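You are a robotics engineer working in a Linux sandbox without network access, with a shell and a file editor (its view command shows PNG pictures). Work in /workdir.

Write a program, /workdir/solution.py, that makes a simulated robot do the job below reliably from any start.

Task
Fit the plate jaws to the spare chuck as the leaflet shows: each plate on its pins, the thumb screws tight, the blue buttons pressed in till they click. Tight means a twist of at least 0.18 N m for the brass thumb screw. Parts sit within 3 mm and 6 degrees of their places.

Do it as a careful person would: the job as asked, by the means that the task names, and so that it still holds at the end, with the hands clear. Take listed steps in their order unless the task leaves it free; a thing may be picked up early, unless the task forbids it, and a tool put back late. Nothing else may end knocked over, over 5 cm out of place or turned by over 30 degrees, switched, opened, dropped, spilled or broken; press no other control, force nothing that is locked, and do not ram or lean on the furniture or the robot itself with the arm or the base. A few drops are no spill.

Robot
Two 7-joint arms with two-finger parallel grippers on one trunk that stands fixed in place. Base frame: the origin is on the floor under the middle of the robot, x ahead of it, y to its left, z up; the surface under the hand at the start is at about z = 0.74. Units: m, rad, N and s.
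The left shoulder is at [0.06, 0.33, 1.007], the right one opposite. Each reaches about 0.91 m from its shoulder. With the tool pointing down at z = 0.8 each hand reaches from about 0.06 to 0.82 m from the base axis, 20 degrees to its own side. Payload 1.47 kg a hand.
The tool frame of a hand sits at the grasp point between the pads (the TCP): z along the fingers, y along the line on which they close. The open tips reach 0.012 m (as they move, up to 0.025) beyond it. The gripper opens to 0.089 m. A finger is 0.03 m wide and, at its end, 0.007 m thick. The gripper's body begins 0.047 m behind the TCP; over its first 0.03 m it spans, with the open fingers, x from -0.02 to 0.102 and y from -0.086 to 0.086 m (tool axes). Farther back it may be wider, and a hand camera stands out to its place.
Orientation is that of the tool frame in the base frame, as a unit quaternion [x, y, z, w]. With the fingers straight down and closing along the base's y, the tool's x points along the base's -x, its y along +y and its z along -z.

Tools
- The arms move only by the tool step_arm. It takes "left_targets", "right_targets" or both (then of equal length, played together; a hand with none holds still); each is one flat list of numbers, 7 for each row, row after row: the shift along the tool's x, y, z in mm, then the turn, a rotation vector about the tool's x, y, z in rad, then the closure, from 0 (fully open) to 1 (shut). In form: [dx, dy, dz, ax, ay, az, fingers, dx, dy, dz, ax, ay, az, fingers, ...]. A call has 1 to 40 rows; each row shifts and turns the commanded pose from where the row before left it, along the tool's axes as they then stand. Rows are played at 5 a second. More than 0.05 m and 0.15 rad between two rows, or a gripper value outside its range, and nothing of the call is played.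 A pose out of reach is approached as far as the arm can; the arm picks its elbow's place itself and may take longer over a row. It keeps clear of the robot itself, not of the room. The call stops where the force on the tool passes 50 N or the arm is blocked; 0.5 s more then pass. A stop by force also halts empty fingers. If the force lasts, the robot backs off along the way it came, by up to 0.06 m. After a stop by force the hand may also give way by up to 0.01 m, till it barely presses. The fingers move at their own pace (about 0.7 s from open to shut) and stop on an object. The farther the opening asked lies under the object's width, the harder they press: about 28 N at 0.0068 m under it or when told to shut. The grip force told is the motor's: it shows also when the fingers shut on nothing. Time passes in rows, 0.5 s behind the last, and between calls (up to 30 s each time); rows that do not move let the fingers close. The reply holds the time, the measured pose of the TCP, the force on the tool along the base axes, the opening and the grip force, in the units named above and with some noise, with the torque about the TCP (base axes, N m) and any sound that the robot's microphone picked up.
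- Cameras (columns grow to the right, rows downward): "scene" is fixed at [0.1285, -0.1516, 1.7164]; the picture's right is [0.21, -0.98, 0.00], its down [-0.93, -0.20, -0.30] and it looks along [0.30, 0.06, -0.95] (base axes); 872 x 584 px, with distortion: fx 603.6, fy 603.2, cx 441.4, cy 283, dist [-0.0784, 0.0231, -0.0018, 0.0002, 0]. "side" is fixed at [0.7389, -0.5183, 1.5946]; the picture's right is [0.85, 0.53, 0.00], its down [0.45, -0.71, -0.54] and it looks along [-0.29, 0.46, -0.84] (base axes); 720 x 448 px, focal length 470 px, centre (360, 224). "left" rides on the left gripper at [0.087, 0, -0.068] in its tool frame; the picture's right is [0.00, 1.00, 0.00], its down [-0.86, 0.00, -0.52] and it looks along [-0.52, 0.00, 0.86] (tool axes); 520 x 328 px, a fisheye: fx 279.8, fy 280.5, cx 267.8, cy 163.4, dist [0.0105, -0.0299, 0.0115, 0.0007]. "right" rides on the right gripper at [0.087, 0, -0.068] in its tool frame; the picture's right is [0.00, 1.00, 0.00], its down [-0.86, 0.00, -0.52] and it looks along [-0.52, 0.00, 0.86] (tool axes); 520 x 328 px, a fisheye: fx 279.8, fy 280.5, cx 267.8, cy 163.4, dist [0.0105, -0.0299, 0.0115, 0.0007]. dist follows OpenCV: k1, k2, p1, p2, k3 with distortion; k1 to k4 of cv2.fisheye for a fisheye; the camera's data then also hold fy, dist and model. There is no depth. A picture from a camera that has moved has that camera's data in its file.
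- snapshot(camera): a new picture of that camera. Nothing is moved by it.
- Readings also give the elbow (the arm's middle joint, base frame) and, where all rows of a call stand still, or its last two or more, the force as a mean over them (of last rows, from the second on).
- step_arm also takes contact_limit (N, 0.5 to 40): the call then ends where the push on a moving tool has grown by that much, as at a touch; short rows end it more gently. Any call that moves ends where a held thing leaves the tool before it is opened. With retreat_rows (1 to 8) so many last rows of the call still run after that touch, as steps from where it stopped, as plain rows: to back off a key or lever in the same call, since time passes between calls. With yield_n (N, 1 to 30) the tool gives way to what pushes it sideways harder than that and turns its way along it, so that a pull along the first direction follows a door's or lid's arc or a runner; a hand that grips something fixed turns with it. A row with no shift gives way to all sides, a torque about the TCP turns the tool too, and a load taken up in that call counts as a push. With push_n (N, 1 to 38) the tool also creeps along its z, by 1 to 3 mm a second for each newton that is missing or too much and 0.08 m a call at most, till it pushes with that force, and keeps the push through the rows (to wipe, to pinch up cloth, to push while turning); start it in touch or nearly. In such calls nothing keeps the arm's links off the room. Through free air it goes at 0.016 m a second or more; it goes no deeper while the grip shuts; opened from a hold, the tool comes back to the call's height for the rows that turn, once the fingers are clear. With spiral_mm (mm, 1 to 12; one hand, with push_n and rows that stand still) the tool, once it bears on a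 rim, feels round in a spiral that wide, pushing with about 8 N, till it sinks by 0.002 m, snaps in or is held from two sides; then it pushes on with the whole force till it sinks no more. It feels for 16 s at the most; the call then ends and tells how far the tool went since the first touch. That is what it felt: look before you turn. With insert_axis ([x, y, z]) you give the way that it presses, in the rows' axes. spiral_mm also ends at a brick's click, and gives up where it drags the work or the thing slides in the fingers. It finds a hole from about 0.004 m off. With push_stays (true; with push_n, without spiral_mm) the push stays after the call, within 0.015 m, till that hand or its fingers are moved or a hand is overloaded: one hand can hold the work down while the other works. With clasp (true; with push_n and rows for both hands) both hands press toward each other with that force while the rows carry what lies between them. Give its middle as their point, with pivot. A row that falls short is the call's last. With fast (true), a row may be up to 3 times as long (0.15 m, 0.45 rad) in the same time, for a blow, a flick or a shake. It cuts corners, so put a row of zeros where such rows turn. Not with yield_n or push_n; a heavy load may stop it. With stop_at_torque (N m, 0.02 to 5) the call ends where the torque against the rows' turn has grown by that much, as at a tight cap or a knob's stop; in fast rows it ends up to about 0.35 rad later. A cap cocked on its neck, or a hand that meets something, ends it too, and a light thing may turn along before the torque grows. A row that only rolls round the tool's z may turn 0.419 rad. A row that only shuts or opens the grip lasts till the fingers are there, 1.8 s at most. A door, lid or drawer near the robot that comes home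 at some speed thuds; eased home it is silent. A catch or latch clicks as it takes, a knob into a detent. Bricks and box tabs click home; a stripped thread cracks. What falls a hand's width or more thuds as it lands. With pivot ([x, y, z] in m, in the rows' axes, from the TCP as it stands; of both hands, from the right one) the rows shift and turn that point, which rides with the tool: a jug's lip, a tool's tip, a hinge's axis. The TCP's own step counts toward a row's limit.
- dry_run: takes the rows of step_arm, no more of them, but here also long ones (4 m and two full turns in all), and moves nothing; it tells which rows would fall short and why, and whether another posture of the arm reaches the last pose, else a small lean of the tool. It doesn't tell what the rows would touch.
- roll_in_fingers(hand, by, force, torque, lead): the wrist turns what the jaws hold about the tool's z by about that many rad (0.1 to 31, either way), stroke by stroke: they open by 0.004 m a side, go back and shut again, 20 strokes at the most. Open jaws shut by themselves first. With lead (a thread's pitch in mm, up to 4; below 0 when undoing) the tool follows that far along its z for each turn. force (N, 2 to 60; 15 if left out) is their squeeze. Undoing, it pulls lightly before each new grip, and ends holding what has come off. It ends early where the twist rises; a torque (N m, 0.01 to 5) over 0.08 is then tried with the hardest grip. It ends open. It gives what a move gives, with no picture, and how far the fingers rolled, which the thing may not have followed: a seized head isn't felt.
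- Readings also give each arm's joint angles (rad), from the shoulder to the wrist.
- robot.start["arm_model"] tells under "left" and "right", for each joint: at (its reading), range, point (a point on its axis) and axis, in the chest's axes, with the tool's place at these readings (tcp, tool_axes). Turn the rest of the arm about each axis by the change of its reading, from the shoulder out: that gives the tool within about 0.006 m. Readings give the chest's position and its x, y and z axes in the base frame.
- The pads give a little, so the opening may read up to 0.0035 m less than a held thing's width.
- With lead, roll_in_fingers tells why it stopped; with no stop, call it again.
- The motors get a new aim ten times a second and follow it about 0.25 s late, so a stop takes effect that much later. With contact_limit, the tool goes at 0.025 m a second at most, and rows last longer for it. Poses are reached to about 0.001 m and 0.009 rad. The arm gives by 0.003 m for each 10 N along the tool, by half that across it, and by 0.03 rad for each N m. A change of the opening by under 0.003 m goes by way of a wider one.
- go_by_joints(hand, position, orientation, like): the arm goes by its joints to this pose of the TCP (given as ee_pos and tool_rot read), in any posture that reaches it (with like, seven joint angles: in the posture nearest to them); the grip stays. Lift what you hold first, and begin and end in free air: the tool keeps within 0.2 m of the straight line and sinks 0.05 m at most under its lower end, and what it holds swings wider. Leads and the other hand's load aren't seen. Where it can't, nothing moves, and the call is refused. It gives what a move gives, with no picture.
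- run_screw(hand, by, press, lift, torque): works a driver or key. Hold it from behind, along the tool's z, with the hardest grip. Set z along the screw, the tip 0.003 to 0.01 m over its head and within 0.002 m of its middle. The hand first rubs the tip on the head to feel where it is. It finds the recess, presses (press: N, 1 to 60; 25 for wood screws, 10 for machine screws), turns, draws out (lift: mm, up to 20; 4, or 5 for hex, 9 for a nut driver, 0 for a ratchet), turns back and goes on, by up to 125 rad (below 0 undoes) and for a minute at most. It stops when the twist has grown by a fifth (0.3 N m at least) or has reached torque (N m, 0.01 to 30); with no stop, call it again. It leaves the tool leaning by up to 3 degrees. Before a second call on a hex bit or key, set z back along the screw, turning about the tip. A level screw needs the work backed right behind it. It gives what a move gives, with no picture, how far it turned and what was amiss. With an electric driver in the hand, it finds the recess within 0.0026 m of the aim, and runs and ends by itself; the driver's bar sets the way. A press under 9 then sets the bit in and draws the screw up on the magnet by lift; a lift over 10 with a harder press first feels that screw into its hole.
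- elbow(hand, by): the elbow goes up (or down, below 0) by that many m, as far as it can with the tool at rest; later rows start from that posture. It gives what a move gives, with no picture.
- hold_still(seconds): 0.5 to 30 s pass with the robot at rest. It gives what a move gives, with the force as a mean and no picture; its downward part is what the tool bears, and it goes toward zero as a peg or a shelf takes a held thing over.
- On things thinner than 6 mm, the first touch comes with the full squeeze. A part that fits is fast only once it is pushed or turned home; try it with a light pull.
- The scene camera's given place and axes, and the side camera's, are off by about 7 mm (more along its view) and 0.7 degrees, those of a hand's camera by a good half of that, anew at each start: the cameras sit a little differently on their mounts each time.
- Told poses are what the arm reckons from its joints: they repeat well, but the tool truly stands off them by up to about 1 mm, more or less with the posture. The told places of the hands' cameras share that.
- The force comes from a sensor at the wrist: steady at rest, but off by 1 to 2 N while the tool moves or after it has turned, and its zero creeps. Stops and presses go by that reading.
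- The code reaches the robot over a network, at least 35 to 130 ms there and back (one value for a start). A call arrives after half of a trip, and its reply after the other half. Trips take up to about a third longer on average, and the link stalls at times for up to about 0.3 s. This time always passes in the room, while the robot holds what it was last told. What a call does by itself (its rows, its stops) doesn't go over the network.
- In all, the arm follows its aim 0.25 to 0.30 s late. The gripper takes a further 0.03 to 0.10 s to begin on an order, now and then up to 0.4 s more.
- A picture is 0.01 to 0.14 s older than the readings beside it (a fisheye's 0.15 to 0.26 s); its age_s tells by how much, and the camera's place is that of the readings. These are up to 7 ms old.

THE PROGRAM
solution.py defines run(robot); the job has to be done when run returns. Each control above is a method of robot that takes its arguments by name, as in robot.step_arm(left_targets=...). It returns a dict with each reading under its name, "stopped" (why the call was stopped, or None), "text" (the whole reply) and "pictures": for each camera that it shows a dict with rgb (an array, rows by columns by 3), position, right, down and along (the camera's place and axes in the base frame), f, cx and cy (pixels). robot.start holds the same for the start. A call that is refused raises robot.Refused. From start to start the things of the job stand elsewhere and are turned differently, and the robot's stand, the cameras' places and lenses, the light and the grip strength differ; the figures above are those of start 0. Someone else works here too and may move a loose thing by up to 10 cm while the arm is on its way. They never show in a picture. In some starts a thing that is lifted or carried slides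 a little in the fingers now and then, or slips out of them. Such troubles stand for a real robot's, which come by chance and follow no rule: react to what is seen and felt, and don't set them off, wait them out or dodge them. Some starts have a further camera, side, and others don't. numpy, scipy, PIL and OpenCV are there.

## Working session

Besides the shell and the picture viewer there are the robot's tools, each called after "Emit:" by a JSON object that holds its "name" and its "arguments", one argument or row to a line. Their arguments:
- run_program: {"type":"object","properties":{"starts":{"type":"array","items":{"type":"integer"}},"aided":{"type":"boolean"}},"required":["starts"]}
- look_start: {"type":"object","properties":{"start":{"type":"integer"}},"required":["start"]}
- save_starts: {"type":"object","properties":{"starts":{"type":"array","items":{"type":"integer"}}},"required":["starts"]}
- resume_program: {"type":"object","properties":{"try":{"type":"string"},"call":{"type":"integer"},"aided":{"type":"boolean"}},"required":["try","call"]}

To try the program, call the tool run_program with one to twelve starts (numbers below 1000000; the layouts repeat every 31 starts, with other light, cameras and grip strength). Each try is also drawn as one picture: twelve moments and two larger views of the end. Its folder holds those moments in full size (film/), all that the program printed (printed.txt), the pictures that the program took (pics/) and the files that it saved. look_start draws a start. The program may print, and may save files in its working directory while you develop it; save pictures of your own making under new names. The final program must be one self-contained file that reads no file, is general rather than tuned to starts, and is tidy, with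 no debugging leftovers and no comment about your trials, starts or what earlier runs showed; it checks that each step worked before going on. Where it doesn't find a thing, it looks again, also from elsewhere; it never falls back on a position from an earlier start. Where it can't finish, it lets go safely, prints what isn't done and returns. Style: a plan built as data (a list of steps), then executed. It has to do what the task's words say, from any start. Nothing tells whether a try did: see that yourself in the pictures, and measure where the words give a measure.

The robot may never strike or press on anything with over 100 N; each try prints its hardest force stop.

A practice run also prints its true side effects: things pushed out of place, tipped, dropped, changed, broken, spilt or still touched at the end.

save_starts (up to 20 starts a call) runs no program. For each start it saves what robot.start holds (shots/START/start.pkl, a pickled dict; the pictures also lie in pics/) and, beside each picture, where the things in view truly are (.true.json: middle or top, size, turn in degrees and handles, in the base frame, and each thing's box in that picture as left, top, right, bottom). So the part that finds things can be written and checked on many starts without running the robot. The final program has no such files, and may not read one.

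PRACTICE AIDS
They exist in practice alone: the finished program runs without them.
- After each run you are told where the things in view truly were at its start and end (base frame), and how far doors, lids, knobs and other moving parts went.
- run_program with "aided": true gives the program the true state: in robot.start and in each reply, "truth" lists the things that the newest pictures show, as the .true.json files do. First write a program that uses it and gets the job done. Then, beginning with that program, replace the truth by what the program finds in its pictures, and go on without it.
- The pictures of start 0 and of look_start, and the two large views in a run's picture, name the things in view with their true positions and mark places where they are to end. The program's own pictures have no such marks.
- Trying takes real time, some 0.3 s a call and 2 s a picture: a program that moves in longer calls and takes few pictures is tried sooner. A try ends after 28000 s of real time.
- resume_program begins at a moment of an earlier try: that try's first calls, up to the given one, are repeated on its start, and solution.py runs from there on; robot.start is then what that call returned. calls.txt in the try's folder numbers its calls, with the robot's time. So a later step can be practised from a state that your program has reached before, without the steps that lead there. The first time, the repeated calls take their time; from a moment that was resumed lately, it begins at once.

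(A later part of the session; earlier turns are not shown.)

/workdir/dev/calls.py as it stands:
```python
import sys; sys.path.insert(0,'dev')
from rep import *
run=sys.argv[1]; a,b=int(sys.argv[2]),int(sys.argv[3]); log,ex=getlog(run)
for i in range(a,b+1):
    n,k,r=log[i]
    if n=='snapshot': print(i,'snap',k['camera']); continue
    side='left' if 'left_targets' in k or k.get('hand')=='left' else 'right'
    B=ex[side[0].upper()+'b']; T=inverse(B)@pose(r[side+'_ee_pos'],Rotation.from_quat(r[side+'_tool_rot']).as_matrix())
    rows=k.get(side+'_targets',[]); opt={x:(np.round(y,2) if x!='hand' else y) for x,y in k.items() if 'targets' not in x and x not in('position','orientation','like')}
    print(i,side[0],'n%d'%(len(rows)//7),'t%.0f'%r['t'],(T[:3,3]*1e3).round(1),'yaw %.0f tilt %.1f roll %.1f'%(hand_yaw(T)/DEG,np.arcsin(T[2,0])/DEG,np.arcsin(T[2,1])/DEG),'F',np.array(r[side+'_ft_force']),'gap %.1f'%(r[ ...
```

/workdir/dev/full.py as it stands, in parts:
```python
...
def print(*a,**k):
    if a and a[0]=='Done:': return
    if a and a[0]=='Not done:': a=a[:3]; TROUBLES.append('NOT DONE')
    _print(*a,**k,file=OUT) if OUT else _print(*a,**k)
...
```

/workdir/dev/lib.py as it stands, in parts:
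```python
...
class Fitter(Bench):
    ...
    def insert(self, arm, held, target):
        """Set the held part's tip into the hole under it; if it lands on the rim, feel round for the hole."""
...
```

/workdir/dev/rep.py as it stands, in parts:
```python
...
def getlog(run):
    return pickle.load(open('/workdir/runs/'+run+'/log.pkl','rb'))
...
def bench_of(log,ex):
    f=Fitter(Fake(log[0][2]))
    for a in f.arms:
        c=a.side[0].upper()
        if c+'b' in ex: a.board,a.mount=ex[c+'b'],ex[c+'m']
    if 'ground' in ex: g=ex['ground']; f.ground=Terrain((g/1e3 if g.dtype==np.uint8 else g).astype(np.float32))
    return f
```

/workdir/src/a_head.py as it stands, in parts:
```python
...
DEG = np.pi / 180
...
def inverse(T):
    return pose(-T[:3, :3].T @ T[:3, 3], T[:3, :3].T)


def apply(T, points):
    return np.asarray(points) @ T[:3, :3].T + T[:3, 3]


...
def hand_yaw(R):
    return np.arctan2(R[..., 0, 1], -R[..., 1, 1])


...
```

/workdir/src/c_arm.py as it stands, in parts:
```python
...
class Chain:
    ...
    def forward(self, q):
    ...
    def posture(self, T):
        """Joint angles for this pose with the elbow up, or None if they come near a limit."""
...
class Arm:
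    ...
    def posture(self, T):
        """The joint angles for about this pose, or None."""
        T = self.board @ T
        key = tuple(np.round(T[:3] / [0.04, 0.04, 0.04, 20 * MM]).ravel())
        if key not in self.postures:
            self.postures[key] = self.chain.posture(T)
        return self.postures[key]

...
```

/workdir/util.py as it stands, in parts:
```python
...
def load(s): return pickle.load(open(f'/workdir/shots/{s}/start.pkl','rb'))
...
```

```bash
cd /workdir; python3 dev/calls.py 034_start14 50 57 90; cat > dev/t43.py <<'E'
import sys,os; sys.path.insert(0,'dev')
from rep import *
for run in sorted(os.path.basename(p) for a in ('033','034','037') for p in glob.glob('runs/'+a+'*')):
    log,ex=getlog(run)
    if 'Lb' not in ex: continue
    f=bench_of(log,ex)
    for i,(n,k,r) in enumerate(log):
        if n=='step_arm' and (k.get('contact_limit') in (3,5) or 'leant' in r['text']):
            a=f.left if 'left_targets' in k else f.right
            q=np.array(r[a.side+'_joint angles']); T,pts,ax=a.chain.forward(q); B=inverse(a.board)
            if -T[2,2]>np.cos(38*DEG) and 'leant' not in r['text']: continue
            q0=a.chain.posture(T); w=apply(B,pts[4])*1e3
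            w0=apply(B,a.chain.forward(q0)[1][4])*1e3 if q0 is not None else w*np.nan
            print(run[1:],i,a.side[0],(apply(B,T[:3,3])*1e3).round(),'yaw %4.0f tilt %3.0f'%(hand_yaw(B@T)/DEG,np.arcsin(T[2,0])/DEG),'q2 %5.2f q4 %5.2f q5 %4.2f'%tuple(q[[2,4,5]]),'| nom q4 %5.2f'%(q0[4] if q0 is not None else np.nan),'wrist',w.round(),'d',(w-w0).round(),'LEANT' if 'leant' in r['text'] else '')
E
python3 dev/t43.py
```

```text
50 r n2 t96 [  88.8 -239.9  188.3] yaw -90 tilt 12.0 roll -0.2 F [ 0.  -0.1 -0.2] gap 29.3   
51 r n0 t98 [  89.5 -239.5  189.2] yaw -90 tilt 12.0 roll 0.0 F [ 0.1  0.  -0.4] gap 29.3 {'hand': 'right'}  
52 r n35 t105 [  88.5 -249.4  111. ] yaw 89 tilt 62.3 roll 0.0 F [-0.3 -0.1 -0.2] gap 29.3   
53 snap right
54 r n11 t108 [  91.  -252.6   65.9] yaw 89 tilt 62.0 roll 0.4 F [-0.1 -0.1  0.3] gap 29.3 {'contact_limit': np.int64(5)}  
55 r n1 t109 [  91.  -252.5   65.9] yaw 89 tilt 62.0 roll 0.4 F [-0.1  0.1  0.2] gap 29.3   
56 r n5 t111 [  90.5 -252.1  114.7] yaw 88 tilt 62.1 roll 0.4 F [0.2 0.1 0. ] gap 29.3   
57 r n13 t114 [  90.3 -252.   209.7] yaw 89 tilt -0.2 roll 0.1 F [0.  0.2 0. ] gap 88.7   
34_start0 43 r [  89. -218.   63.] yaw  -90 tilt  45 q2 -0.66 q4 -0.45 q5 0.95 | nom q4 -0.84 wrist [ 25. -73. 267.] d [-12.  10. -10.] 
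34_start0 56 r [  87. -248.   64.] yaw   85 tilt  49 q2  0.41 q4  0.68 q5 1.07 | nom q4  0.89 wrist [  19. -397.  263.] d [-7. -4. -5.] 
34_start0 73 r [  89. -219.   65.] yaw  -90 tilt  55 q2 -0.18 q4 -0.84 q5 1.23 | nom q4 -0.93 wrist [ 39. -50. 254.] d [-3.  1. -2.] 
34_start0 110 l [ -55. -133.   69.] yaw  -15 tilt  49 q2 -0.29 q4 -1.25 q5 0.48 | nom q4 -1.42 wrist [-198.  -22.  255.] d [-1.  2. -2.] 
34_start0 139 l [-124. -160.   59.] yaw   -1 tilt  42 q2  0.01 q4 -1.00 q5 0.88 | nom q4 -0.99 wrist [-268.  -88.  260.] d [ 0. -0.  0.] 
34_start0 146 l [ -70. -189.   62.] yaw -180 tilt -39 q2  0.49 q4 -1.27 q5 1.10 | nom q4 -0.87 wrist [-211. -115.  265.] d [ 6. -2.  5.] 
34_start0 180 l [  43. -145.   70.] yaw  -15 tilt  67 q2  0.04 q4 -1.88 q5 0.76 | nom q4   nan wrist [-143.  -38.  213.] d [nan nan nan] 
34_start0 214 l [ 119. -130.   72.] yaw  -90 tilt  64 q2  1.15 q4 -0.13 q5 0.33 | nom q4  1.54 wrist [ 45.  99. 166.] d [ -6.  23. -47.] 
34_start1 53 r [ -21. -265.   55.] yaw   87 tilt  48 q2 -0.42 q4  1.19 q5 1.00 | nom q4  1.15 wrist [ -65. -402.  270.] d [2. 1. 1.] 
34_start1 79 r [ 144. -257.   58.] yaw  -30 tilt -40 q2  0.06 q4  0.32 q5 1.62 | nom q4  0.36 wrist [ 219. -343.  290.] d [ 0. -2. -1.] 
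34_start14 54 r [  91. -252.   64.] yaw   88 tilt  62 q2  0.95 q4  0.21 q5 1.02 | nom q4  1.08 wrist [  13. -456.  203.] d [-16. -12. -23.] LEANT
34_start14 55 r [  91. -252.   65.] yaw   88 tilt  62 q2  0.95 q4  0.21 q5 1.02 | nom q4  1.08 wrist [  13. -456.  204.] d [-16. -12. -23.] LEANT
34_start14 56 r [  91. -252.  115.] yaw   88 tilt  62 q2  1.00 q4  0.24 q5 1.06 | nom q4  1.07 wrist [  11. -457.  250.] d [-14. -12. -23.] LEANT
34_start14 73 r [ 112. -232.   77.] yaw   60 tilt  60 q2  0.62 q4  1.19 q5 0.60 | nom q4  1.52 wrist [ -34. -366.  242.] d [-4.  0. -4.] 
34_start38 53 r [  89. -249.   67.] yaw   88 tilt  45 q2  0.29 q4  0.88 q5 0.89 | nom q4  1.01 wrist [  26. -387.  276.] d [-3. -3. -3.] 
34_start38 75 l [  76. -134.   68.] yaw   45 tilt -39 q2  0.88 q4 -0.16 q5 1.26 | nom q4  0.66 wrist [125.  21. 269.] d [  7.  20. -15.] 
37_start0 41 r [  89. -218.   65.] yaw  -90 tilt  45 q2 -0.42 q4 -0.62 q5 1.02 | nom q4 -0.83 wrist [ 31. -77. 273.] d [-7.  5. -5.] 
37_start0 52 r [  88. -249.   64.] yaw   86 tilt  50 q2  0.29 q4  0.75 q5 1.12 | nom q4  0.89 wrist [  22. -399.  264.] d [-4. -2. -3.] 
37_start0 153 r [ -43. -153.   59.] yaw  105 tilt  61 q2 -0.07 q4  0.88 q5 1.38 | nom q4   nan wrist [ -27. -336.  241.] d [nan nan nan] 
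37_start0 175 r [  89. -251.   62.] yaw   93 tilt  53 q2  0.38 q4  0.62 q5 1.24 | nom q4  0.83 wrist [  43. -419.  252.] d [-7. -4. -5.] 
37_start0 209 r [  50. -170.   65.] yaw   60 tilt  62 q2  0.36 q4  1.51 q5 0.90 | nom q4  1.58 wrist [ -74. -313.  241.] d [-0.  0. -0.] 
37_start0 242 l [  60. -200.   69.] yaw  -90 tilt  65 q2  1.11 q4 -0.03 q5 0.18 | nom q4  1.65 wrist [-14.  30. 160.] d [ -7.  22. -47.] LEANT
37_start0 243 l [  67. -202.   71.] yaw  -90 tilt  66 q2  1.13 q4 -0.04 q5 0.19 | nom q4  1.67 wrist [-10.  29. 158.] d [ -8.  21. -47.] LEANT
37_start0 247 l [  59. -204.   71.] yaw  -90 tilt  66 q2  1.13 q4 -0.04 q5 0.17 | nom q4  1.69 wrist [-17.  27. 158.] d [ -8.  22. -49.] LEANT
37_start0 248 l [  62. -205.   71.] yaw  -90 tilt  66 q2  1.14 q4 -0.04 q5 0.17 | nom q4  1.68 wrist [-14.  26. 157.] d [ -8.  21. -48.] LEANT
37_start0 252 l [  67. -199.   75.] yaw  -89 tilt  66 q2  1.15 q4 -0.05 q5 0.17 | nom q4  1.70 wrist [-11.  32. 159.] d [ -9.  21. -49.] LEANT
37_start0 253 l [  68. -200.   76.] yaw  -89 tilt  67 q2  1.15 q4 -0.05 q5 0.18 | nom q4  1.70 wrist [-10.  32. 159.] d [ -9.  21. -49.] LEANT
37_start0 254 l [  62. -198.   92.] yaw  -90 tilt  66 q2  1.12 q4 -0.04 q5 0.17 | nom q4  1.66 wrist [-14.  34. 177.] d [ -7.  23. -50.] LEANT
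37_start0 257 l [  64. -200.   74.] yaw  -90 tilt  66 q2  1.14 q4 -0.05 q5 0.17 | nom q4  1.69 wrist [-14.  31. 159.] d [ -9.  22. -50.] LEANT
37_start0 258 l [  63. -201.   74.] yaw  -90 tilt  66 q2  1.14 q4 -0.06 q5 0.17 | nom q4  1.69 wrist [-14.  30. 159.] d [ -8.  22. -50.] LEANT
37_start0 259 l [  60. -199.   91.] yaw  -90 tilt  65 q2  1.12 q4 -0.04 q5 0.17 | nom q4  1.65 wrist [-15.  33. 177.] d [ -6.  23. -50.] LEANT
37_start19 41 r [  89. -217.   66.] yaw  -90 tilt  45 q2 -0.76 q4 -0.20 q5 1.10 | nom q4 -0.72 wrist [ 22. -70. 267.] d [-16.  14. -14.] 
37_start19 54 r [  90. -247.   67.] yaw   92 tilt  44 q2  0.46 q4  0.65 q5 0.94 | nom q4  0.89 wrist [  34. -388.  275.] d [-6. -6. -6.] 
37_start19 87 l [-119. -213.   55.] yaw   -8 tilt  51 q2  0.24 q4 -1.49 q5 0.91 | nom q4 -1.38 wrist [-273. -132.  246.] d [ 0. -1.  1.] 
37_start19 93 l [  41. -161.   76.] yaw -150 tilt -40 q2  0.62 q4 -1.27 q5 1.40 | nom q4 -0.78 wrist [-107. -170.  288.] d [ 8. -0.  6.] 
37_start19 123 l [-120. -161.   55.] yaw    4 tilt  59 q2 -0.07 q4 -1.34 q5 1.01 | nom q4 -1.37 wrist [-307. -123.  230.] d [-0.  0. -0.] 
37_start19 137 l [ 148. -158.   58.] yaw   -0 tilt  40 q2 -0.20 q4 -0.71 q5 0.54 | nom q4 -0.92 wrist [-20. -83. 239.] d [-5. -1. -4.] 
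37_start19 143 l [-102. -132.   69.] yaw  -30 tilt  42 q2 -0.09 q4 -1.74 q5 0.27 | nom q4   nan wrist [-186.   -9.  280.] d [nan nan nan] 
37_start20 55 r [  90. -249.   63.] yaw   91 tilt  54 q2  0.27 q4  1.01 q5 1.02 | nom q4  1.10 wrist [  46. -414.  256.] d [-3. -1. -2.] 
37_start20 83 r [  88. -249.   67.] yaw   90 tilt  46 q2  0.34 q4  0.93 q5 0.89 | nom q4  1.04 wrist [  34. -389.  277.] d [-3. -2. -2.] 
37_start20 543 r [  89. -252.   63.] yaw   91 tilt  65 q2  0.59 q4  0.91 q5 1.04 | nom q4  1.17 wrist [  47. -450.  223.] d [-8. -3. -5.] 
37_start21 41 r [  89. -206.   73.] yaw  -90 tilt  45 q2 -0.64 q4 -0.27 q5 1.22 | nom q4 -0.63 wrist [ 30. -65. 282.] d [-13.   9.  -9.] 
37_start21 54 r [  89. -244.   65.] yaw   79 tilt  49 q2  0.25 q4  1.20 q5 0.82 | nom q4  1.26 wrist [  10. -379.  271.] d [-1. -0. -1.] 
37_start21 60 r [  77. -141.   76.] yaw   30 tilt -39 q2  0.16 q4 -0.12 q5 1.75 | nom q4 -0.03 wrist [159. -95. 317.] d [ 3. -4.  0.] 
37_start21 82 r [  90. -250.   66.] yaw   88 tilt  49 q2  0.43 q4  0.95 q5 0.88 | nom q4  1.09 wrist [  32. -398.  269.] d [-4. -3. -3.] 
37_start21 110 l [ 145. -121.   60.] yaw   -0 tilt  40 q2  0.18 q4 -1.35 q5 0.56 | nom q4 -1.24 wrist [  2. -48. 261.] d [ 2. -1.  2.] 
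37_start21 116 l [-100. -182.   68.] yaw  -90 tilt  39 q2  0.84 q4 -0.70 q5 -0.11 | nom q4  1.60 wrist [-118.   29.  215.] d [ 50.  84. -67.] 
37_start27 37 r [ 106. -326.   46.] yaw  -90 tilt  50 q2 -0.91 q4 -0.03 q5 1.09 | nom q4 -0.83 wrist [  34. -154.  224.] d [-17.  18. -21.] 
37_start27 67 r [  88. -245.   64.] yaw   83 tilt  48 q2  0.34 q4  0.91 q5 0.87 | nom q4  1.09 wrist [   9. -392.  261.] d [-4. -3. -4.] 
37_start27 73 r [  77. -167.   77.] yaw  -45 tilt -41 q2 -0.09 q4  0.61 q5 1.57 | nom q4  0.54 wrist [ 124. -286.  302.] d [0. 2. 1.] 
37_start27 121 r [  87. -249.   65.] yaw   88 tilt  44 q2  0.50 q4  0.65 q5 0.83 | nom q4  0.96 wrist [  15. -391.  268.] d [-7. -7. -7.] 
37_start27 398 r [-66.  -1. 111.] yaw  -11 tilt  53 q2 -0.05 q4 -1.43 q5 0.82 | nom q4 -1.44 wrist [-242.  -26.  299.] d [-0. -0. -0.] 
37_start27 404 r [  82. -162.   77.] yaw  -30 tilt -40 q2  0.04 q4  0.40 q5 1.81 | nom q4  0.44 wrist [ 156. -261.  304.] d [ 0. -1. -0.] 
37_start27 424 r [  46. -144.   69.] yaw  -38 tilt  41 q2 -0.61 q4 -1.18 q5 0.39 | nom q4 -1.41 wrist [-113. -146.  273.] d [-5. -2. -4.] 
37_start8 57 r [  90. -249.   66.] yaw   92 tilt  43 q2 -0.01 q4  0.94 q5 0.99 | nom q4  0.93 wrist [  46. -376.  286.] d [0. 0. 0.] 
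37_start8 77 r [  55. -209.   65.] yaw  -60 tilt  54 q2  0.33 q4 -1.16 q5 1.17 | nom q4 -1.11 wrist [-56. -88. 264.] d [2. 0. 1.] 
37_start8 546 r [  89. -247.   62.] yaw   91 tilt  63 q2  0.06 q4  1.05 q5 1.27 | nom q4  1.07 wrist [  57. -438.  234.] d [-1. -0. -0.] 
```

```bash
cd /workdir; python3 - <<'E'
import pickle,glob,numpy as np
np.set_printoptions(precision=2,suppress=True)
n=0
for p in sorted(glob.glob('/workdir/runs/0[0-3]*/calls.txt')):
    if 'elbow' not in open(p).read(): continue
    try: log,ex=pickle.load(open(p.replace('calls.txt','log.pkl'),'rb'))
    except Exception as e: continue
    for i,(nm,k,r) in enumerate(log):
        if nm=='elbow':
            pr=next(x[2] for x in log[i-1::-1] if 'left_ee_pos' in x[2]); s=k['hand']
            print(p.split('/')[-2],i,k,'dt %.1f'%(r['t']-pr['t']),'q2 %.2f -> %.2f'%(pr[s+'_joint angles'][2],r[s+'_joint angles'][2]),'ez %.3f -> %.3f'%(pr[s+'_elbow'][2],r[s+'_elbow'][2]),'move',(np.array(r[s+'_ee_pos'])-pr[s+'_ee_pos'])*1e3,r['stopped']); n+=1
            if n>25: raise SystemExit
E
```

```text
029_start0 34 {'hand': 'left', 'by': 0.06104209759883483} dt 1.4 q2 -0.80 -> -0.36 ez 1.226 -> 1.281 move [ 0.1 -0.4 -0.3] None
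029_start0 42 {'hand': 'right', 'by': 0.16310083275146847} dt 1.9 q2 -1.37 -> -0.46 ez 1.076 -> 1.234 move [-0.1  0.5  0.4] None
029_start0 142 {'hand': 'right', 'by': 0.06480881829652918} dt 1.6 q2 -0.70 -> -0.20 ez 1.151 -> 1.210 move [ 0.   0.  -0.1] None
029_start0 166 {'hand': 'left', 'by': 0.040230605750868786} dt 1.3 q2 -1.52 -> -1.59 ez 1.260 -> 1.297 move [0.4 0.  0.5] None
029_start0 169 {'hand': 'left', 'by': 0.04714232558931153} dt 0.9 q2 -2.04 -> -2.04 ez 1.202 -> 1.202 move [0.  0.1 0.1] None
029_start0 172 {'hand': 'left', 'by': 0.11984163820970384} dt 0.9 q2 -1.55 -> -1.62 ez 1.137 -> 1.153 move [0.1 0.  0.2] None
029_start0 175 {'hand': 'left', 'by': 0.11161174771355253} dt 0.9 q2 -1.58 -> -1.58 ez 1.144 -> 1.145 move [ 0.2  0.3 -0.1] None
029_start0 178 {'hand': 'left', 'by': 0.11884543583912377} dt 1.0 q2 -1.57 -> -1.61 ez 1.136 -> 1.146 move [-0.4  0.3 -0.1] None
029_start0 180 {'hand': 'left', 'by': 0.11339441894544056} dt 0.9 q2 -1.60 -> -1.60 ez 1.140 -> 1.140 move [ 0.  -0.2  0. ] None
029_start0 186 {'hand': 'left', 'by': 0.12467758099807291} dt 0.9 q2 -1.58 -> -1.58 ez 1.135 -> 1.135 move [0.1 0.  0.3] None
029_start0 189 {'hand': 'left', 'by': 0.12990295029815635} dt 0.9 q2 -1.60 -> -1.60 ez 1.124 -> 1.124 move [ 0.  -0.1  0. ] None
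029_start0 191 {'hand': 'left', 'by': 0.14188386875136438} dt 0.9 q2 -1.56 -> -1.59 ez 1.112 -> 1.120 move [ 0.  -0.4  0.5] None
029_start0 195 {'hand': 'left', 'by': 0.10357670648343564} dt 1.0 q2 -1.66 -> -1.77 ez 1.159 -> 1.185 move [ 0.  -0.2 -0.4] None
029_start0 198 {'hand': 'left', 'by': 0.12831844040164797} dt 1.1 q2 -1.56 -> -1.61 ez 1.131 -> 1.144 move [ 0.  -0.1  0.3] None
029_start0 201 {'hand': 'left', 'by': 0.14064960068801602} dt 1.0 q2 -1.55 -> -1.62 ez 1.115 -> 1.131 move [ 0.3  0.5 -0.4] None
029_start0 203 {'hand': 'left', 'by': 0.11985028289464084} dt 0.9 q2 -1.64 -> -1.64 ez 1.134 -> 1.134 move [0.2 0.2 0.2] None
029_start0 207 {'hand': 'left', 'by': 0.11440285646748105} dt 1.0 q2 -1.61 -> -1.78 ez 1.148 -> 1.187 move [0.1 0.1 0.1] None
029_start0 210 {'hand': 'left', 'by': 0.12745100041505375} dt 0.9 q2 -1.57 -> -1.59 ez 1.133 -> 1.138 move [ 0.3  0.2 -0.3] None
029_start0 213 {'hand': 'left', 'by': 0.14176880794807478} dt 1.0 q2 -1.55 -> -1.62 ez 1.113 -> 1.131 move [-0.5  0.  -0.1] None
029_start0 215 {'hand': 'left', 'by': 0.12199483458636506} dt 0.9 q2 -1.63 -> -1.63 ez 1.132 -> 1.132 move [0.  0.1 0. ] None
029_start0 219 {'hand': 'left', 'by': 0.10506546314135368} dt 1.0 q2 -1.65 -> -1.79 ez 1.158 -> 1.190 move [ 0.   0.1 -0.2] None
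029_start0 222 {'hand': 'left', 'by': 0.13697237625698233} dt 1.0 q2 -1.53 -> -1.62 ez 1.124 -> 1.149 move [-0.5  0.3 -0.4] None
029_start0 225 {'hand': 'left', 'by': 0.1409214228432163} dt 1.0 q2 -1.56 -> -1.61 ez 1.114 -> 1.130 move [0.  0.  0.4] None
029_start0 227 {'hand': 'left', 'by': 0.12563527492585114} dt 0.9 q2 -1.61 -> -1.61 ez 1.129 -> 1.129 move [0.  0.1 0.1] None
029_start0 233 {'hand': 'left', 'by': 0.1290669132657798} dt 0.9 q2 -1.56 -> -1.59 ez 1.132 -> 1.139 move [0.3 0.  0.1] None
029_start0 236 {'hand': 'left', 'by': 0.1429035887031589} dt 0.9 q2 -1.55 -> -1.59 ez 1.111 -> 1.122 move [-0.3 -0.1  0.5] None
```

```bash
cd /workdir; wc -l src/*.py dev/rec.py dev/full.py; cat src/a_head.py src/b_view.py
```

```text
   247 src/a_head.py
   200 src/b_view.py
   257 src/c_arm.py
   149 src/d_terrain.py
   206 src/e_parts.py
    83 src/f_plates.py
   280 src/g_grips.py
   232 src/h_bench.py
   506 src/i_skills.py
    63 src/j_plan.py
    24 dev/rec.py
   124 dev/full.py
  2371 total
"""Fit the plate jaws to the spare chuck: four plates, four thumb screws, eight buttons.

Lengths are in metres and angles in radians. Places are given in the board frame: its origin
is on the table where the chuck first stands, x points to the leaflet, y to the plates' side, z up.
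"""
from collections.abc import Callable
from contextlib import suppress
from dataclasses import dataclass, replace
from functools import cache, partial
from itertools import product, repeat

import cv2
import numpy as np
from scipy.ndimage import map_coordinates
from scipy.optimize import least_squares
from scipy.spatial import cKDTree
from scipy.spatial.transform import Rotation

MM = 0.001
DEG = np.pi / 180
UP = np.array([0.0, 0.0, 1.0])


class Trouble(Exception):
    """A step did not work out; it may be tried again."""


# ---------------------------------------------------------------- poses

def turn(vector):
    """Rotation matrix of a rotation vector."""
    return cv2.Rodrigues(np.asarray(vector, float))[0]


def turn_vector(R):
    return Rotation.from_matrix(R).as_rotvec()


def pose(p=(0, 0, 0), R=np.eye(3)):
    T = np.eye(4)
    T[:3, :3], T[:3, 3] = R, p
    return T


def inverse(T):
    return pose(-T[:3, :3].T @ T[:3, 3], T[:3, :3].T)


def apply(T, points):
    return np.asarray(points) @ T[:3, :3].T + T[:3, 3]


def shifted(T, by):
    T = T.copy()
    T[..., :3, 3] += by
    return T


def unit(v):
    return v / (np.linalg.norm(v, axis=-1, keepdims=True) + 1e-12)


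def wrap(angle):
    return (angle + np.pi) % (2 * np.pi) - np.pi


def angle_between(a, b):
    return float(np.arccos(np.clip(np.dot(a, b), -1, 1)))


def ramp(value, zero, one):
    return np.clip((value - zero) / (one - zero), 0, 1)


def circle(count):
    angles = np.linspace(0, 2 * np.pi, count, endpoint=False)
    return np.c_[np.cos(angles), np.sin(angles)]


def across(axis):
    """Two unit vectors square to an axis and to each other."""
    first = unit(np.cross(axis, np.eye(3)[np.abs(axis).argmin(axis=-1)]))
    return np.stack([first, np.cross(axis, first)], axis=-2)


def hand_turn(yaw, tilt=0.0):
    """Fingers down with the camera towards yaw; a tilt above zero raises the camera."""
    c, s = np.cos(tilt), np.sin(tilt)
    return turn(yaw * UP) @ np.array([[c, 0, s], [0, -1, 0], [s, 0, -c]])


def hand_yaw(R):
    return np.arctan2(R[..., 0, 1], -R[..., 1, 1])


def upright(T):
    return pose(T[:3, 3], hand_turn(hand_yaw(T)))


# ---------------------------------------------------------------- the kit's dimensions

TABLE_HEIGHT = 0.74
BOARD_TOP = 12 * MM
JAW_TOP = 71.8 * MM
JAW_RADIUS = 54 * MM
PIN_HEIGHT = 7 * MM
PLATE_THICKNESS = 10 * MM
PLATE_WIDTH = 55 * MM
PLATE_TOP = JAW_TOP + PLATE_THICKNESS

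# Holes as x, y, z, radius.
BUTTON_RACK = np.array([[x, y, 24.6, 3.65] for x, y in product((-99.6, -47.6, 4.4), (-239.1, -187.1, -135.1))
                        if (x, y) != (4.4, -239.1)]) * MM
SCREW_RACK = np.array([[x, y, 33.9, 3.65] for x, y in product((60.4, 118.4), (-220, -150))]) * MM
JAW_HOLES = np.array([[JAW_RADIUS * c, JAW_RADIUS * s, JAW_TOP, 3.25 * MM]
                      for c, s in ((1, 0), (0, 1), (-1, 0), (0, -1))])
RACK_HOLES = np.vstack([BUTTON_RACK, SCREW_RACK])
KIT_HOLES = np.vstack([RACK_HOLES, JAW_HOLES])
JAWS = {"right": -90 * DEG, "left": 90 * DEG, "far": 0.0, "near": 180 * DEG}

# A plate's frame: origin on its top face at the screw hole, x towards its round edge.
PLATE_HOLES = np.array([[0, 0, 0, 3.08], [0, -13, 0, 2.88], [0, 13, 0, 2.88],
                        [21, -36, 0, 3.08], [21, 36, 0, 3.08]]) * MM
PLATE_MIDDLE = 13.5 * MM
PLATE_GROOVES = (71.5 * MM, 90.5 * MM)
PLATE_OUTLINE = np.array([*([95 * np.cos(a) - 54, 95 * np.sin(a), 0] for a in np.linspace(-43.6, 43.6, 19) * DEG),
                          *np.linspace([14.8, 65.5, 0], [-14, 38, 0], 5, endpoint=False)[1:],
                          *np.linspace([-14, 38, 0], [-14, -38, 0], 10, endpoint=False),
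                          *np.linspace([-14, -38, 0], [14.8, -65.5, 0], 5, endpoint=False)]) * MM
PLATE_BODY = np.vstack([PLATE_OUTLINE, PLATE_OUTLINE - PLATE_THICKNESS * UP])
# The poses in which a plate can lie on a pair of wooden rests; the first are the easiest to take it from.
PLATE_RESTS = np.array([pose(np.array([x, y, 30]) * MM, turn((yaw + askew) * DEG * UP)) @ pose([-PLATE_MIDDLE, 0, 0])
                        for askew, x, y, yaw in product((0, 35, -35), (86, -62), (238, 145), (-90, 90))])

# The board, its lip, its racks and its rests as x from, x to, y from, y to, top.
BLOCKS = np.array([[-138.5, 169, -280, 280, 12], [161, 169, -280, 280, 34],
                   [-123, 27.5, -262.5, -112, 24.6], [39.5, 141, -245.5, -125, 33.9],
                   *([x - 5, x + 5, y - 20.5, y + 20.5, 20] for x, y in product((-92, -32, 56, 116), (145, 238)))]) * MM
JAW_OUTLINE = np.array([[x, y, 0] for x, y in product((-54, 12), (-19, 19))]) * MM
CHUCK_RADIUS, CHUCK_TOP = 52 * MM, 62 * MM
TABLE_EDGE = -183 * MM
LEAFLET_HEIGHT, LEAFLET_WIDTH, LEAFLET_LEAN = 265 * MM, 425 * MM, 0.58


@dataclass(frozen=True)
class Kind:
    """A screw or a button: its head comes first, then the thinner sections down to its tip.

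    A section is (from, to, radius at from, radius at to), along the axis from the head's middle.
    Its knurls and rounded corners make the head look smaller than it is; looks is that section.
    """
    name: str
    count: int
    sections: tuple
    looks: tuple

    @property
    def radius(self):
        return self.sections[0][2]

    @property
    def shoulder(self):
        return self.sections[-1][0]

    @property
    def tip(self):
        return self.sections[-1][1]


def in_mm(*lengths):
    return tuple(length * MM for length in lengths)


SCREW = Kind("thumb screw", 4, (in_mm(-6, 6, 13, 13), in_mm(6, 11, 6.5, 6.5), in_mm(11, 28, 2.75, 2.75)),
             in_mm(-5.8, 5.8, 12.5, 12.5))
BUTTON = Kind("button", 8, (in_mm(-9, 9, 10, 8.75), in_mm(9, 17, 2.7, 2.7)), in_mm(-8.7, 8.6, 10, 8.65))


@dataclass(eq=False)
class Part:
    """A screw or button: the middle of its head, and its axis from there to its tip."""
    kind: Kind
    centre: np.ndarray
    axis: np.ndarray

    def at(self, along):
        return self.centre + along * self.axis

    def moved(self, T):
        return Part(self.kind, apply(T, self.centre), T[:3, :3] @ self.axis)

    def slices(self, count=3):
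        """Rings of points on the surface: for each section, so many rings."""
        ring = circle(16) @ across(self.axis)
        return np.array([[self.at(t) + r * ring for t, r in zip(np.linspace(t0, t1, count), np.linspace(r0, r1, count))]
                         for t0, t1, r0, r1 in self.kind.sections])

    @property
    def lean(self):
        return angle_between(self.axis, -UP)


@dataclass(frozen=True)
class Socket:
    """A hole of the plate on a jaw: the first takes a screw, the last two take buttons."""
    jaw: str
    index: int

    @property
    def kind(self):
        return BUTTON if self.index else SCREW


def seat_of(chuck, jaw):
    """Pose of a plate that sits on this jaw."""
    R = turn(JAWS[jaw] * UP)
    return chuck @ pose(R @ [JAW_RADIUS, 0, PLATE_TOP], R)


def holes_of(T, holes=PLATE_HOLES):
    return np.c_[apply(T, holes[:, :3]), holes[:, 3]]


def standing(kind, hole, depth):
    """A part that stands with its tip this deep in a hole."""
    return Part(kind, hole[:3] + (kind.tip - depth) * UP, -UP)


# ---------------------------------------------------------------- the hand's dimensions

FULL_GAP = 88.8 * MM
PAD_HALF_WIDTH = 15 * MM
# A finger's outline: distance behind its tip, half its width, its thickness out from the pad's face.
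FINGER = np.array([[0, 15.4, 7], [8, 15.4, 7], [14, 16, 13], [34, 16, 13], [42, 20, 20], [57, 20, 35], [80, 20, 50]]) * MM


def tip_reach(gap):
    """How far the finger tips reach beyond the TCP at this opening."""
    return np.sqrt((55 * MM) ** 2 - (gap / 2 - 8.9 * MM) ** 2) - 30.4 * MM


def finger_rings(gap):
    """The corners of the cross sections of the finger on the tool's +y side."""
    return np.array([[[x, gap / 2 + y, tip_reach(gap) - back] for x, y in ((-w, 0), (w, 0), (w, out), (-w, out))]
                     for back, w, out in FINGER])


# ---------------------------------------------------------------- pictures

class View:
    """A picture of a hand's fisheye camera, with the poses of the camera and of the tool."""

    def __init__(self, picture, camera, tool):
        self.rgb = np.asarray(picture["rgb"])
        self.gray = self.rgb.astype(np.float32).mean(axis=2)
        self.focal = np.array([picture["f"], picture["fy"]])
        self.centre = np.array([picture["cx"], picture["cy"]])
        self.dist = np.asarray(picture["dist"], float)
        self.camera, self.tool = camera, tool
        self.gap, self.wood = FULL_GAP, np.zeros(2)
        self.cache = {}

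    @property
    def eye(self):
        return self.camera[:3, 3]

    def spread(self, angle):
        t, k = np.minimum(angle * angle, 2.5), self.dist
        return 1 + t * (k[0] + t * (k[1] + t * (k[2] + t * k[3])))

    def project(self, points, camera=None):
        camera = self.camera if camera is None else camera
        q = (np.asarray(points) - camera[:3, 3]) @ camera[:3, :3]
        r = np.hypot(q[..., 0], q[..., 1]) + 1e-12
        angle = np.arctan2(r, q[..., 2])
        return q[..., :2] * (angle * self.spread(angle) / r)[..., None] * self.focal + self.centre

    def ray(self, pixels):
        xy = (np.asarray(pixels, float) - self.centre) / self.focal
        r = np.hypot(xy[..., 0], xy[..., 1]) + 1e-12
        angle = r
        for _ in range(6):
            angle = r / self.spread(angle)
        q = np.concatenate([xy * (np.sin(angle) / r)[..., None], np.cos(angle)[..., None]], axis=-1)
        return q @ self.camera[:3, :3].T

    def hit(self, pixels, height):
        """Where the pixels' rays meet the level plane at this height."""
        ray = self.ray(pixels)
        return self.eye + ray * ((height - self.eye[2]) / np.minimum(ray[..., 2], -1e-3))[..., None]

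    def inside(self, pixels, border=3):
        rows, columns = self.gray.shape
        return np.all((pixels > border) & (pixels < [columns - 1 - border, rows - 1 - border]), axis=-1)

    def shift(self, by):
        self.camera, self.tool = shifted(self.camera, by), shifted(self.tool, by)

    def hues(self):
        """How much yellower and how much redder than the kit's wood each pixel is."""
        if "hues" not in self.cache:
            log = np.log(cv2.GaussianBlur(self.rgb.astype(np.float32), (0, 0), 0.6) + 6)
            self.cache["hues"] = np.stack([log[..., 1] - log[..., 2], log[..., 0] - log[..., 1]], axis=-1)
        return np.moveaxis(self.cache["hues"] - self.wood.astype(np.float32), -1, 0)

    def tint(self, kind):
        """From 0 to 1: how much each pixel has the colour of this kind of part."""
        if kind not in self.cache:
            yellow, red = self.hues()
            if kind is SCREW:
                self.cache[kind] = ramp(yellow, 0.12, 0.42) * ramp(red - 0.2 * yellow, 0.35, 0.2)
            else:
                self.cache[kind] = ramp(yellow, -0.5, -0.85) * ramp(np.abs(red - 0.7 * yellow), 0.55, 0.35)
        return self.cache[kind]

    def votes(self, kind, places):
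        """From 0 to 1: how much each place shows a lone patch of this kind's colour and size."""
        pixels = self.project(places)
        size = kind.radius * self.focal[0] / np.linalg.norm(places - self.eye, axis=1)
        sums = cv2.integral(self.tint(kind))

        def box(half):
            ends = [np.clip(np.round(pixels + 0.5 + sign * half[:, None]), 0, self.gray.shape[::-1]).astype(int)
                    for sign in (-1, 1)]
            (x0, y0), (x1, y1) = ends[0].T, ends[1].T
            return np.array([sums[y1, x1] + sums[y0, x0] - sums[y0, x1] - sums[y1, x0], (x1 - x0) * (y1 - y0) + 1e-3])

        inner, outer = box(0.75 * size), box(1.8 * size) - box(1.2 * size)
        return np.clip(inner[0] / inner[1] - 1.5 * outer[0] / (outer[1] + 1), 0, 1) * self.inside(pixels)

    def fingers(self):
        """Mask of the pixels that the hand's own fingers cover."""
        if "fingers" not in self.cache:
            mask = np.zeros(self.gray.shape, np.uint8)
            for side in (-1, 1):
                rings = finger_rings(self.gap) * [1, side, 1]
                for pair in zip(rings, rings[1:]):
                    pixels = self.project(apply(self.tool, np.vstack(pair)))
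                    cv2.fillConvexPoly(mask, cv2.convexHull(np.round(pixels).astype(np.int32)), 1)
            self.cache["fingers"] = cv2.dilate(mask, np.ones((5, 5), np.uint8)).astype(np.float32)
        return self.cache["fingers"]

    def dots(self):
        """Pixels of small dark round spots."""
        if "dots" not in self.cache:
            gray = cv2.GaussianBlur(self.gray, (0, 0), 0.6)
            ground = cv2.morphologyEx(gray, cv2.MORPH_CLOSE, cv2.getStructuringElement(cv2.MORPH_ELLIPSE, (23, 23)))
            depth = (ground - gray) / (ground + 8)
            found = []
            for level in (0.5, 0.3):
                _, _, stats, centres = cv2.connectedComponentsWithStats((depth > level).astype(np.uint8))
                for (_, _, w, h, area), centre in zip(stats[1:], centres[1:]):
                    if (4 <= area <= 400 and max(w, h) <= 2.6 * min(w, h) and area >= 0.55 * w * h
                            and all(np.hypot(*(centre - other)) > 3 for other in found)):
                        found.append(centre)
            self.cache["dots"] = np.array(found).reshape(-1, 2)
        return self.cache["dots"]

    def rim(self, centre, radius, R=np.eye(3), reach=1.6 * MM):
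        """Pixel of the middle of a hole's rim near this place, or None if no clean rim shows."""
        ring = circle(24)
        terms = np.c_[ring, np.ones(len(ring))]
        radii = radius + np.linspace(-reach, reach, 33)
        for _ in range(3):
            pixels = self.project(centre + (ring @ R[:, :2].T)[:, None] * radii[:, None])
            if not self.inside(pixels, 1).all():
                return None
            gray = sample(self.gray, pixels)
            slope = cv2.GaussianBlur(np.gradient(gray, axis=1), (0, 0), 1.5, sigmaY=0.01)
            near = np.abs(np.arange(len(radii)) - slope.argmax(axis=1)[:, None]) < 9
            weight = np.clip(slope - 0.5 * slope.max(axis=1, keepdims=True), 0, None) * near
            edge = (weight * radii).sum(axis=1) / (weight.sum(axis=1) + 1e-9)
            trust = np.ones(len(ring))
            for _ in range(4):
                fit = np.linalg.lstsq(terms * trust[:, None], edge * trust, rcond=None)[0]
                miss = terms @ fit - edge
                trust = 1 / np.sqrt(1 + (miss / (0.15 * MM)) ** 2)
            centre = centre + R[:, :2] @ fit[:2]
        pixel_size = np.linalg.norm(centre - self.eye) / self.focal[0]
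        clean = (np.quantile(np.abs(miss), 0.7) < 0.12 * MM + 0.2 * pixel_size
                 and -0.4 * MM - 0.6 * pixel_size < fit[2] - radius < 0.4 * MM + 0.3 * pixel_size
                 and np.median(gray[:, 2] / (gray[:, -1] + 1)) < 0.85)
        return self.project(centre) if clean else None

    def match(self, holes, within, R=np.eye(3)):
        """The holes that show within this distance of their places, and their pixels."""
        kept, pixels = [], []
        for index, hole in enumerate(holes):
            centre, sight = hole[:3], hole[:3] - self.eye
            if -np.dot(unit(sight), R[:, 2]) < 0.45 or not self.inside(self.project(centre)):
                continue
            starts = [centre]
            if len(self.dots()):
                rays = self.ray(self.dots())
                places = self.eye + rays * (sight @ R[:, 2] / np.minimum(rays @ R[:, 2], -1e-3))[:, None]
                nearest = places[np.linalg.norm(places - centre, axis=1).argmin()]
                if np.linalg.norm(nearest - centre) < within:
                    starts.insert(0, nearest)
            for start in starts:
                pixel = self.rim(start, hole[3], R)
                if pixel is not None and np.linalg.norm(np.cross(self.ray(pixel), sight)) < within:
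                    kept.append(index)
                    pixels.append(pixel)
                    break
        return np.array(kept, int), np.array(pixels).reshape(-1, 2)


def sample(image, pixels):
    return map_coordinates(image, [pixels[..., 1], pixels[..., 0]], order=1, mode="nearest")


def nudge(x):
    """The small pose change given by a shift in mm and a rotation vector in mrad."""
    return pose(x[:3] * MM, turn(x[3:6] * 0.001))


def level_nudge(x):
    return pose([x[0] * MM, x[1] * MM, 0], turn(x[2] * 0.01 * UP))


def find_pattern(view, holes, turned, moved):
    """Match holes to a picture's dots: how many agree, and the level shift and turn that make them agree."""
    best = (0, None)
    if len(view.dots()) < 4:
        return best
    levels, level = np.unique(holes[:, 2], return_inverse=True)
    seen = np.array([view.hit(view.dots(), z)[:, :2] for z in levels])[level]
    for yaw in sorted(np.arange(-turned, turned + 1, 2) * DEG, key=abs):
        votes = seen - (holes[:, :3] @ turn(yaw * UP).T)[:, None, :2]
        tries = votes.reshape(-1, 2)
        tries = tries[np.abs(tries).max(axis=1) < moved]
        misses = np.transpose([cKDTree(own).query(tries)[0] for own in votes])
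        scores = np.clip(1.3 - misses / (8 * MM), 0, 1).sum(axis=1)
        if len(tries) and scores.max() > best[0] + 0.05:
            best = (scores.max(), pose([*tries[scores.argmax()], 0], turn(yaw * UP)))
    return best


def wood_hues(view):
    """The hues at places of the board that show in a picture."""
    places = np.array([[x, y, BOARD_TOP] for x, y in product(np.arange(-0.12, 0.15, 0.01), np.arange(-0.25, 0.11, 0.01))
                       if np.hypot(x, y) > 0.09])
    pixels = view.project(places)
    pixels = pixels[view.inside(pixels) & (sample(view.fingers(), pixels) == 0) & (sample(view.gray, pixels) < 200)]
    return np.array([sample(hue, pixels) for hue in view.hues()])
```

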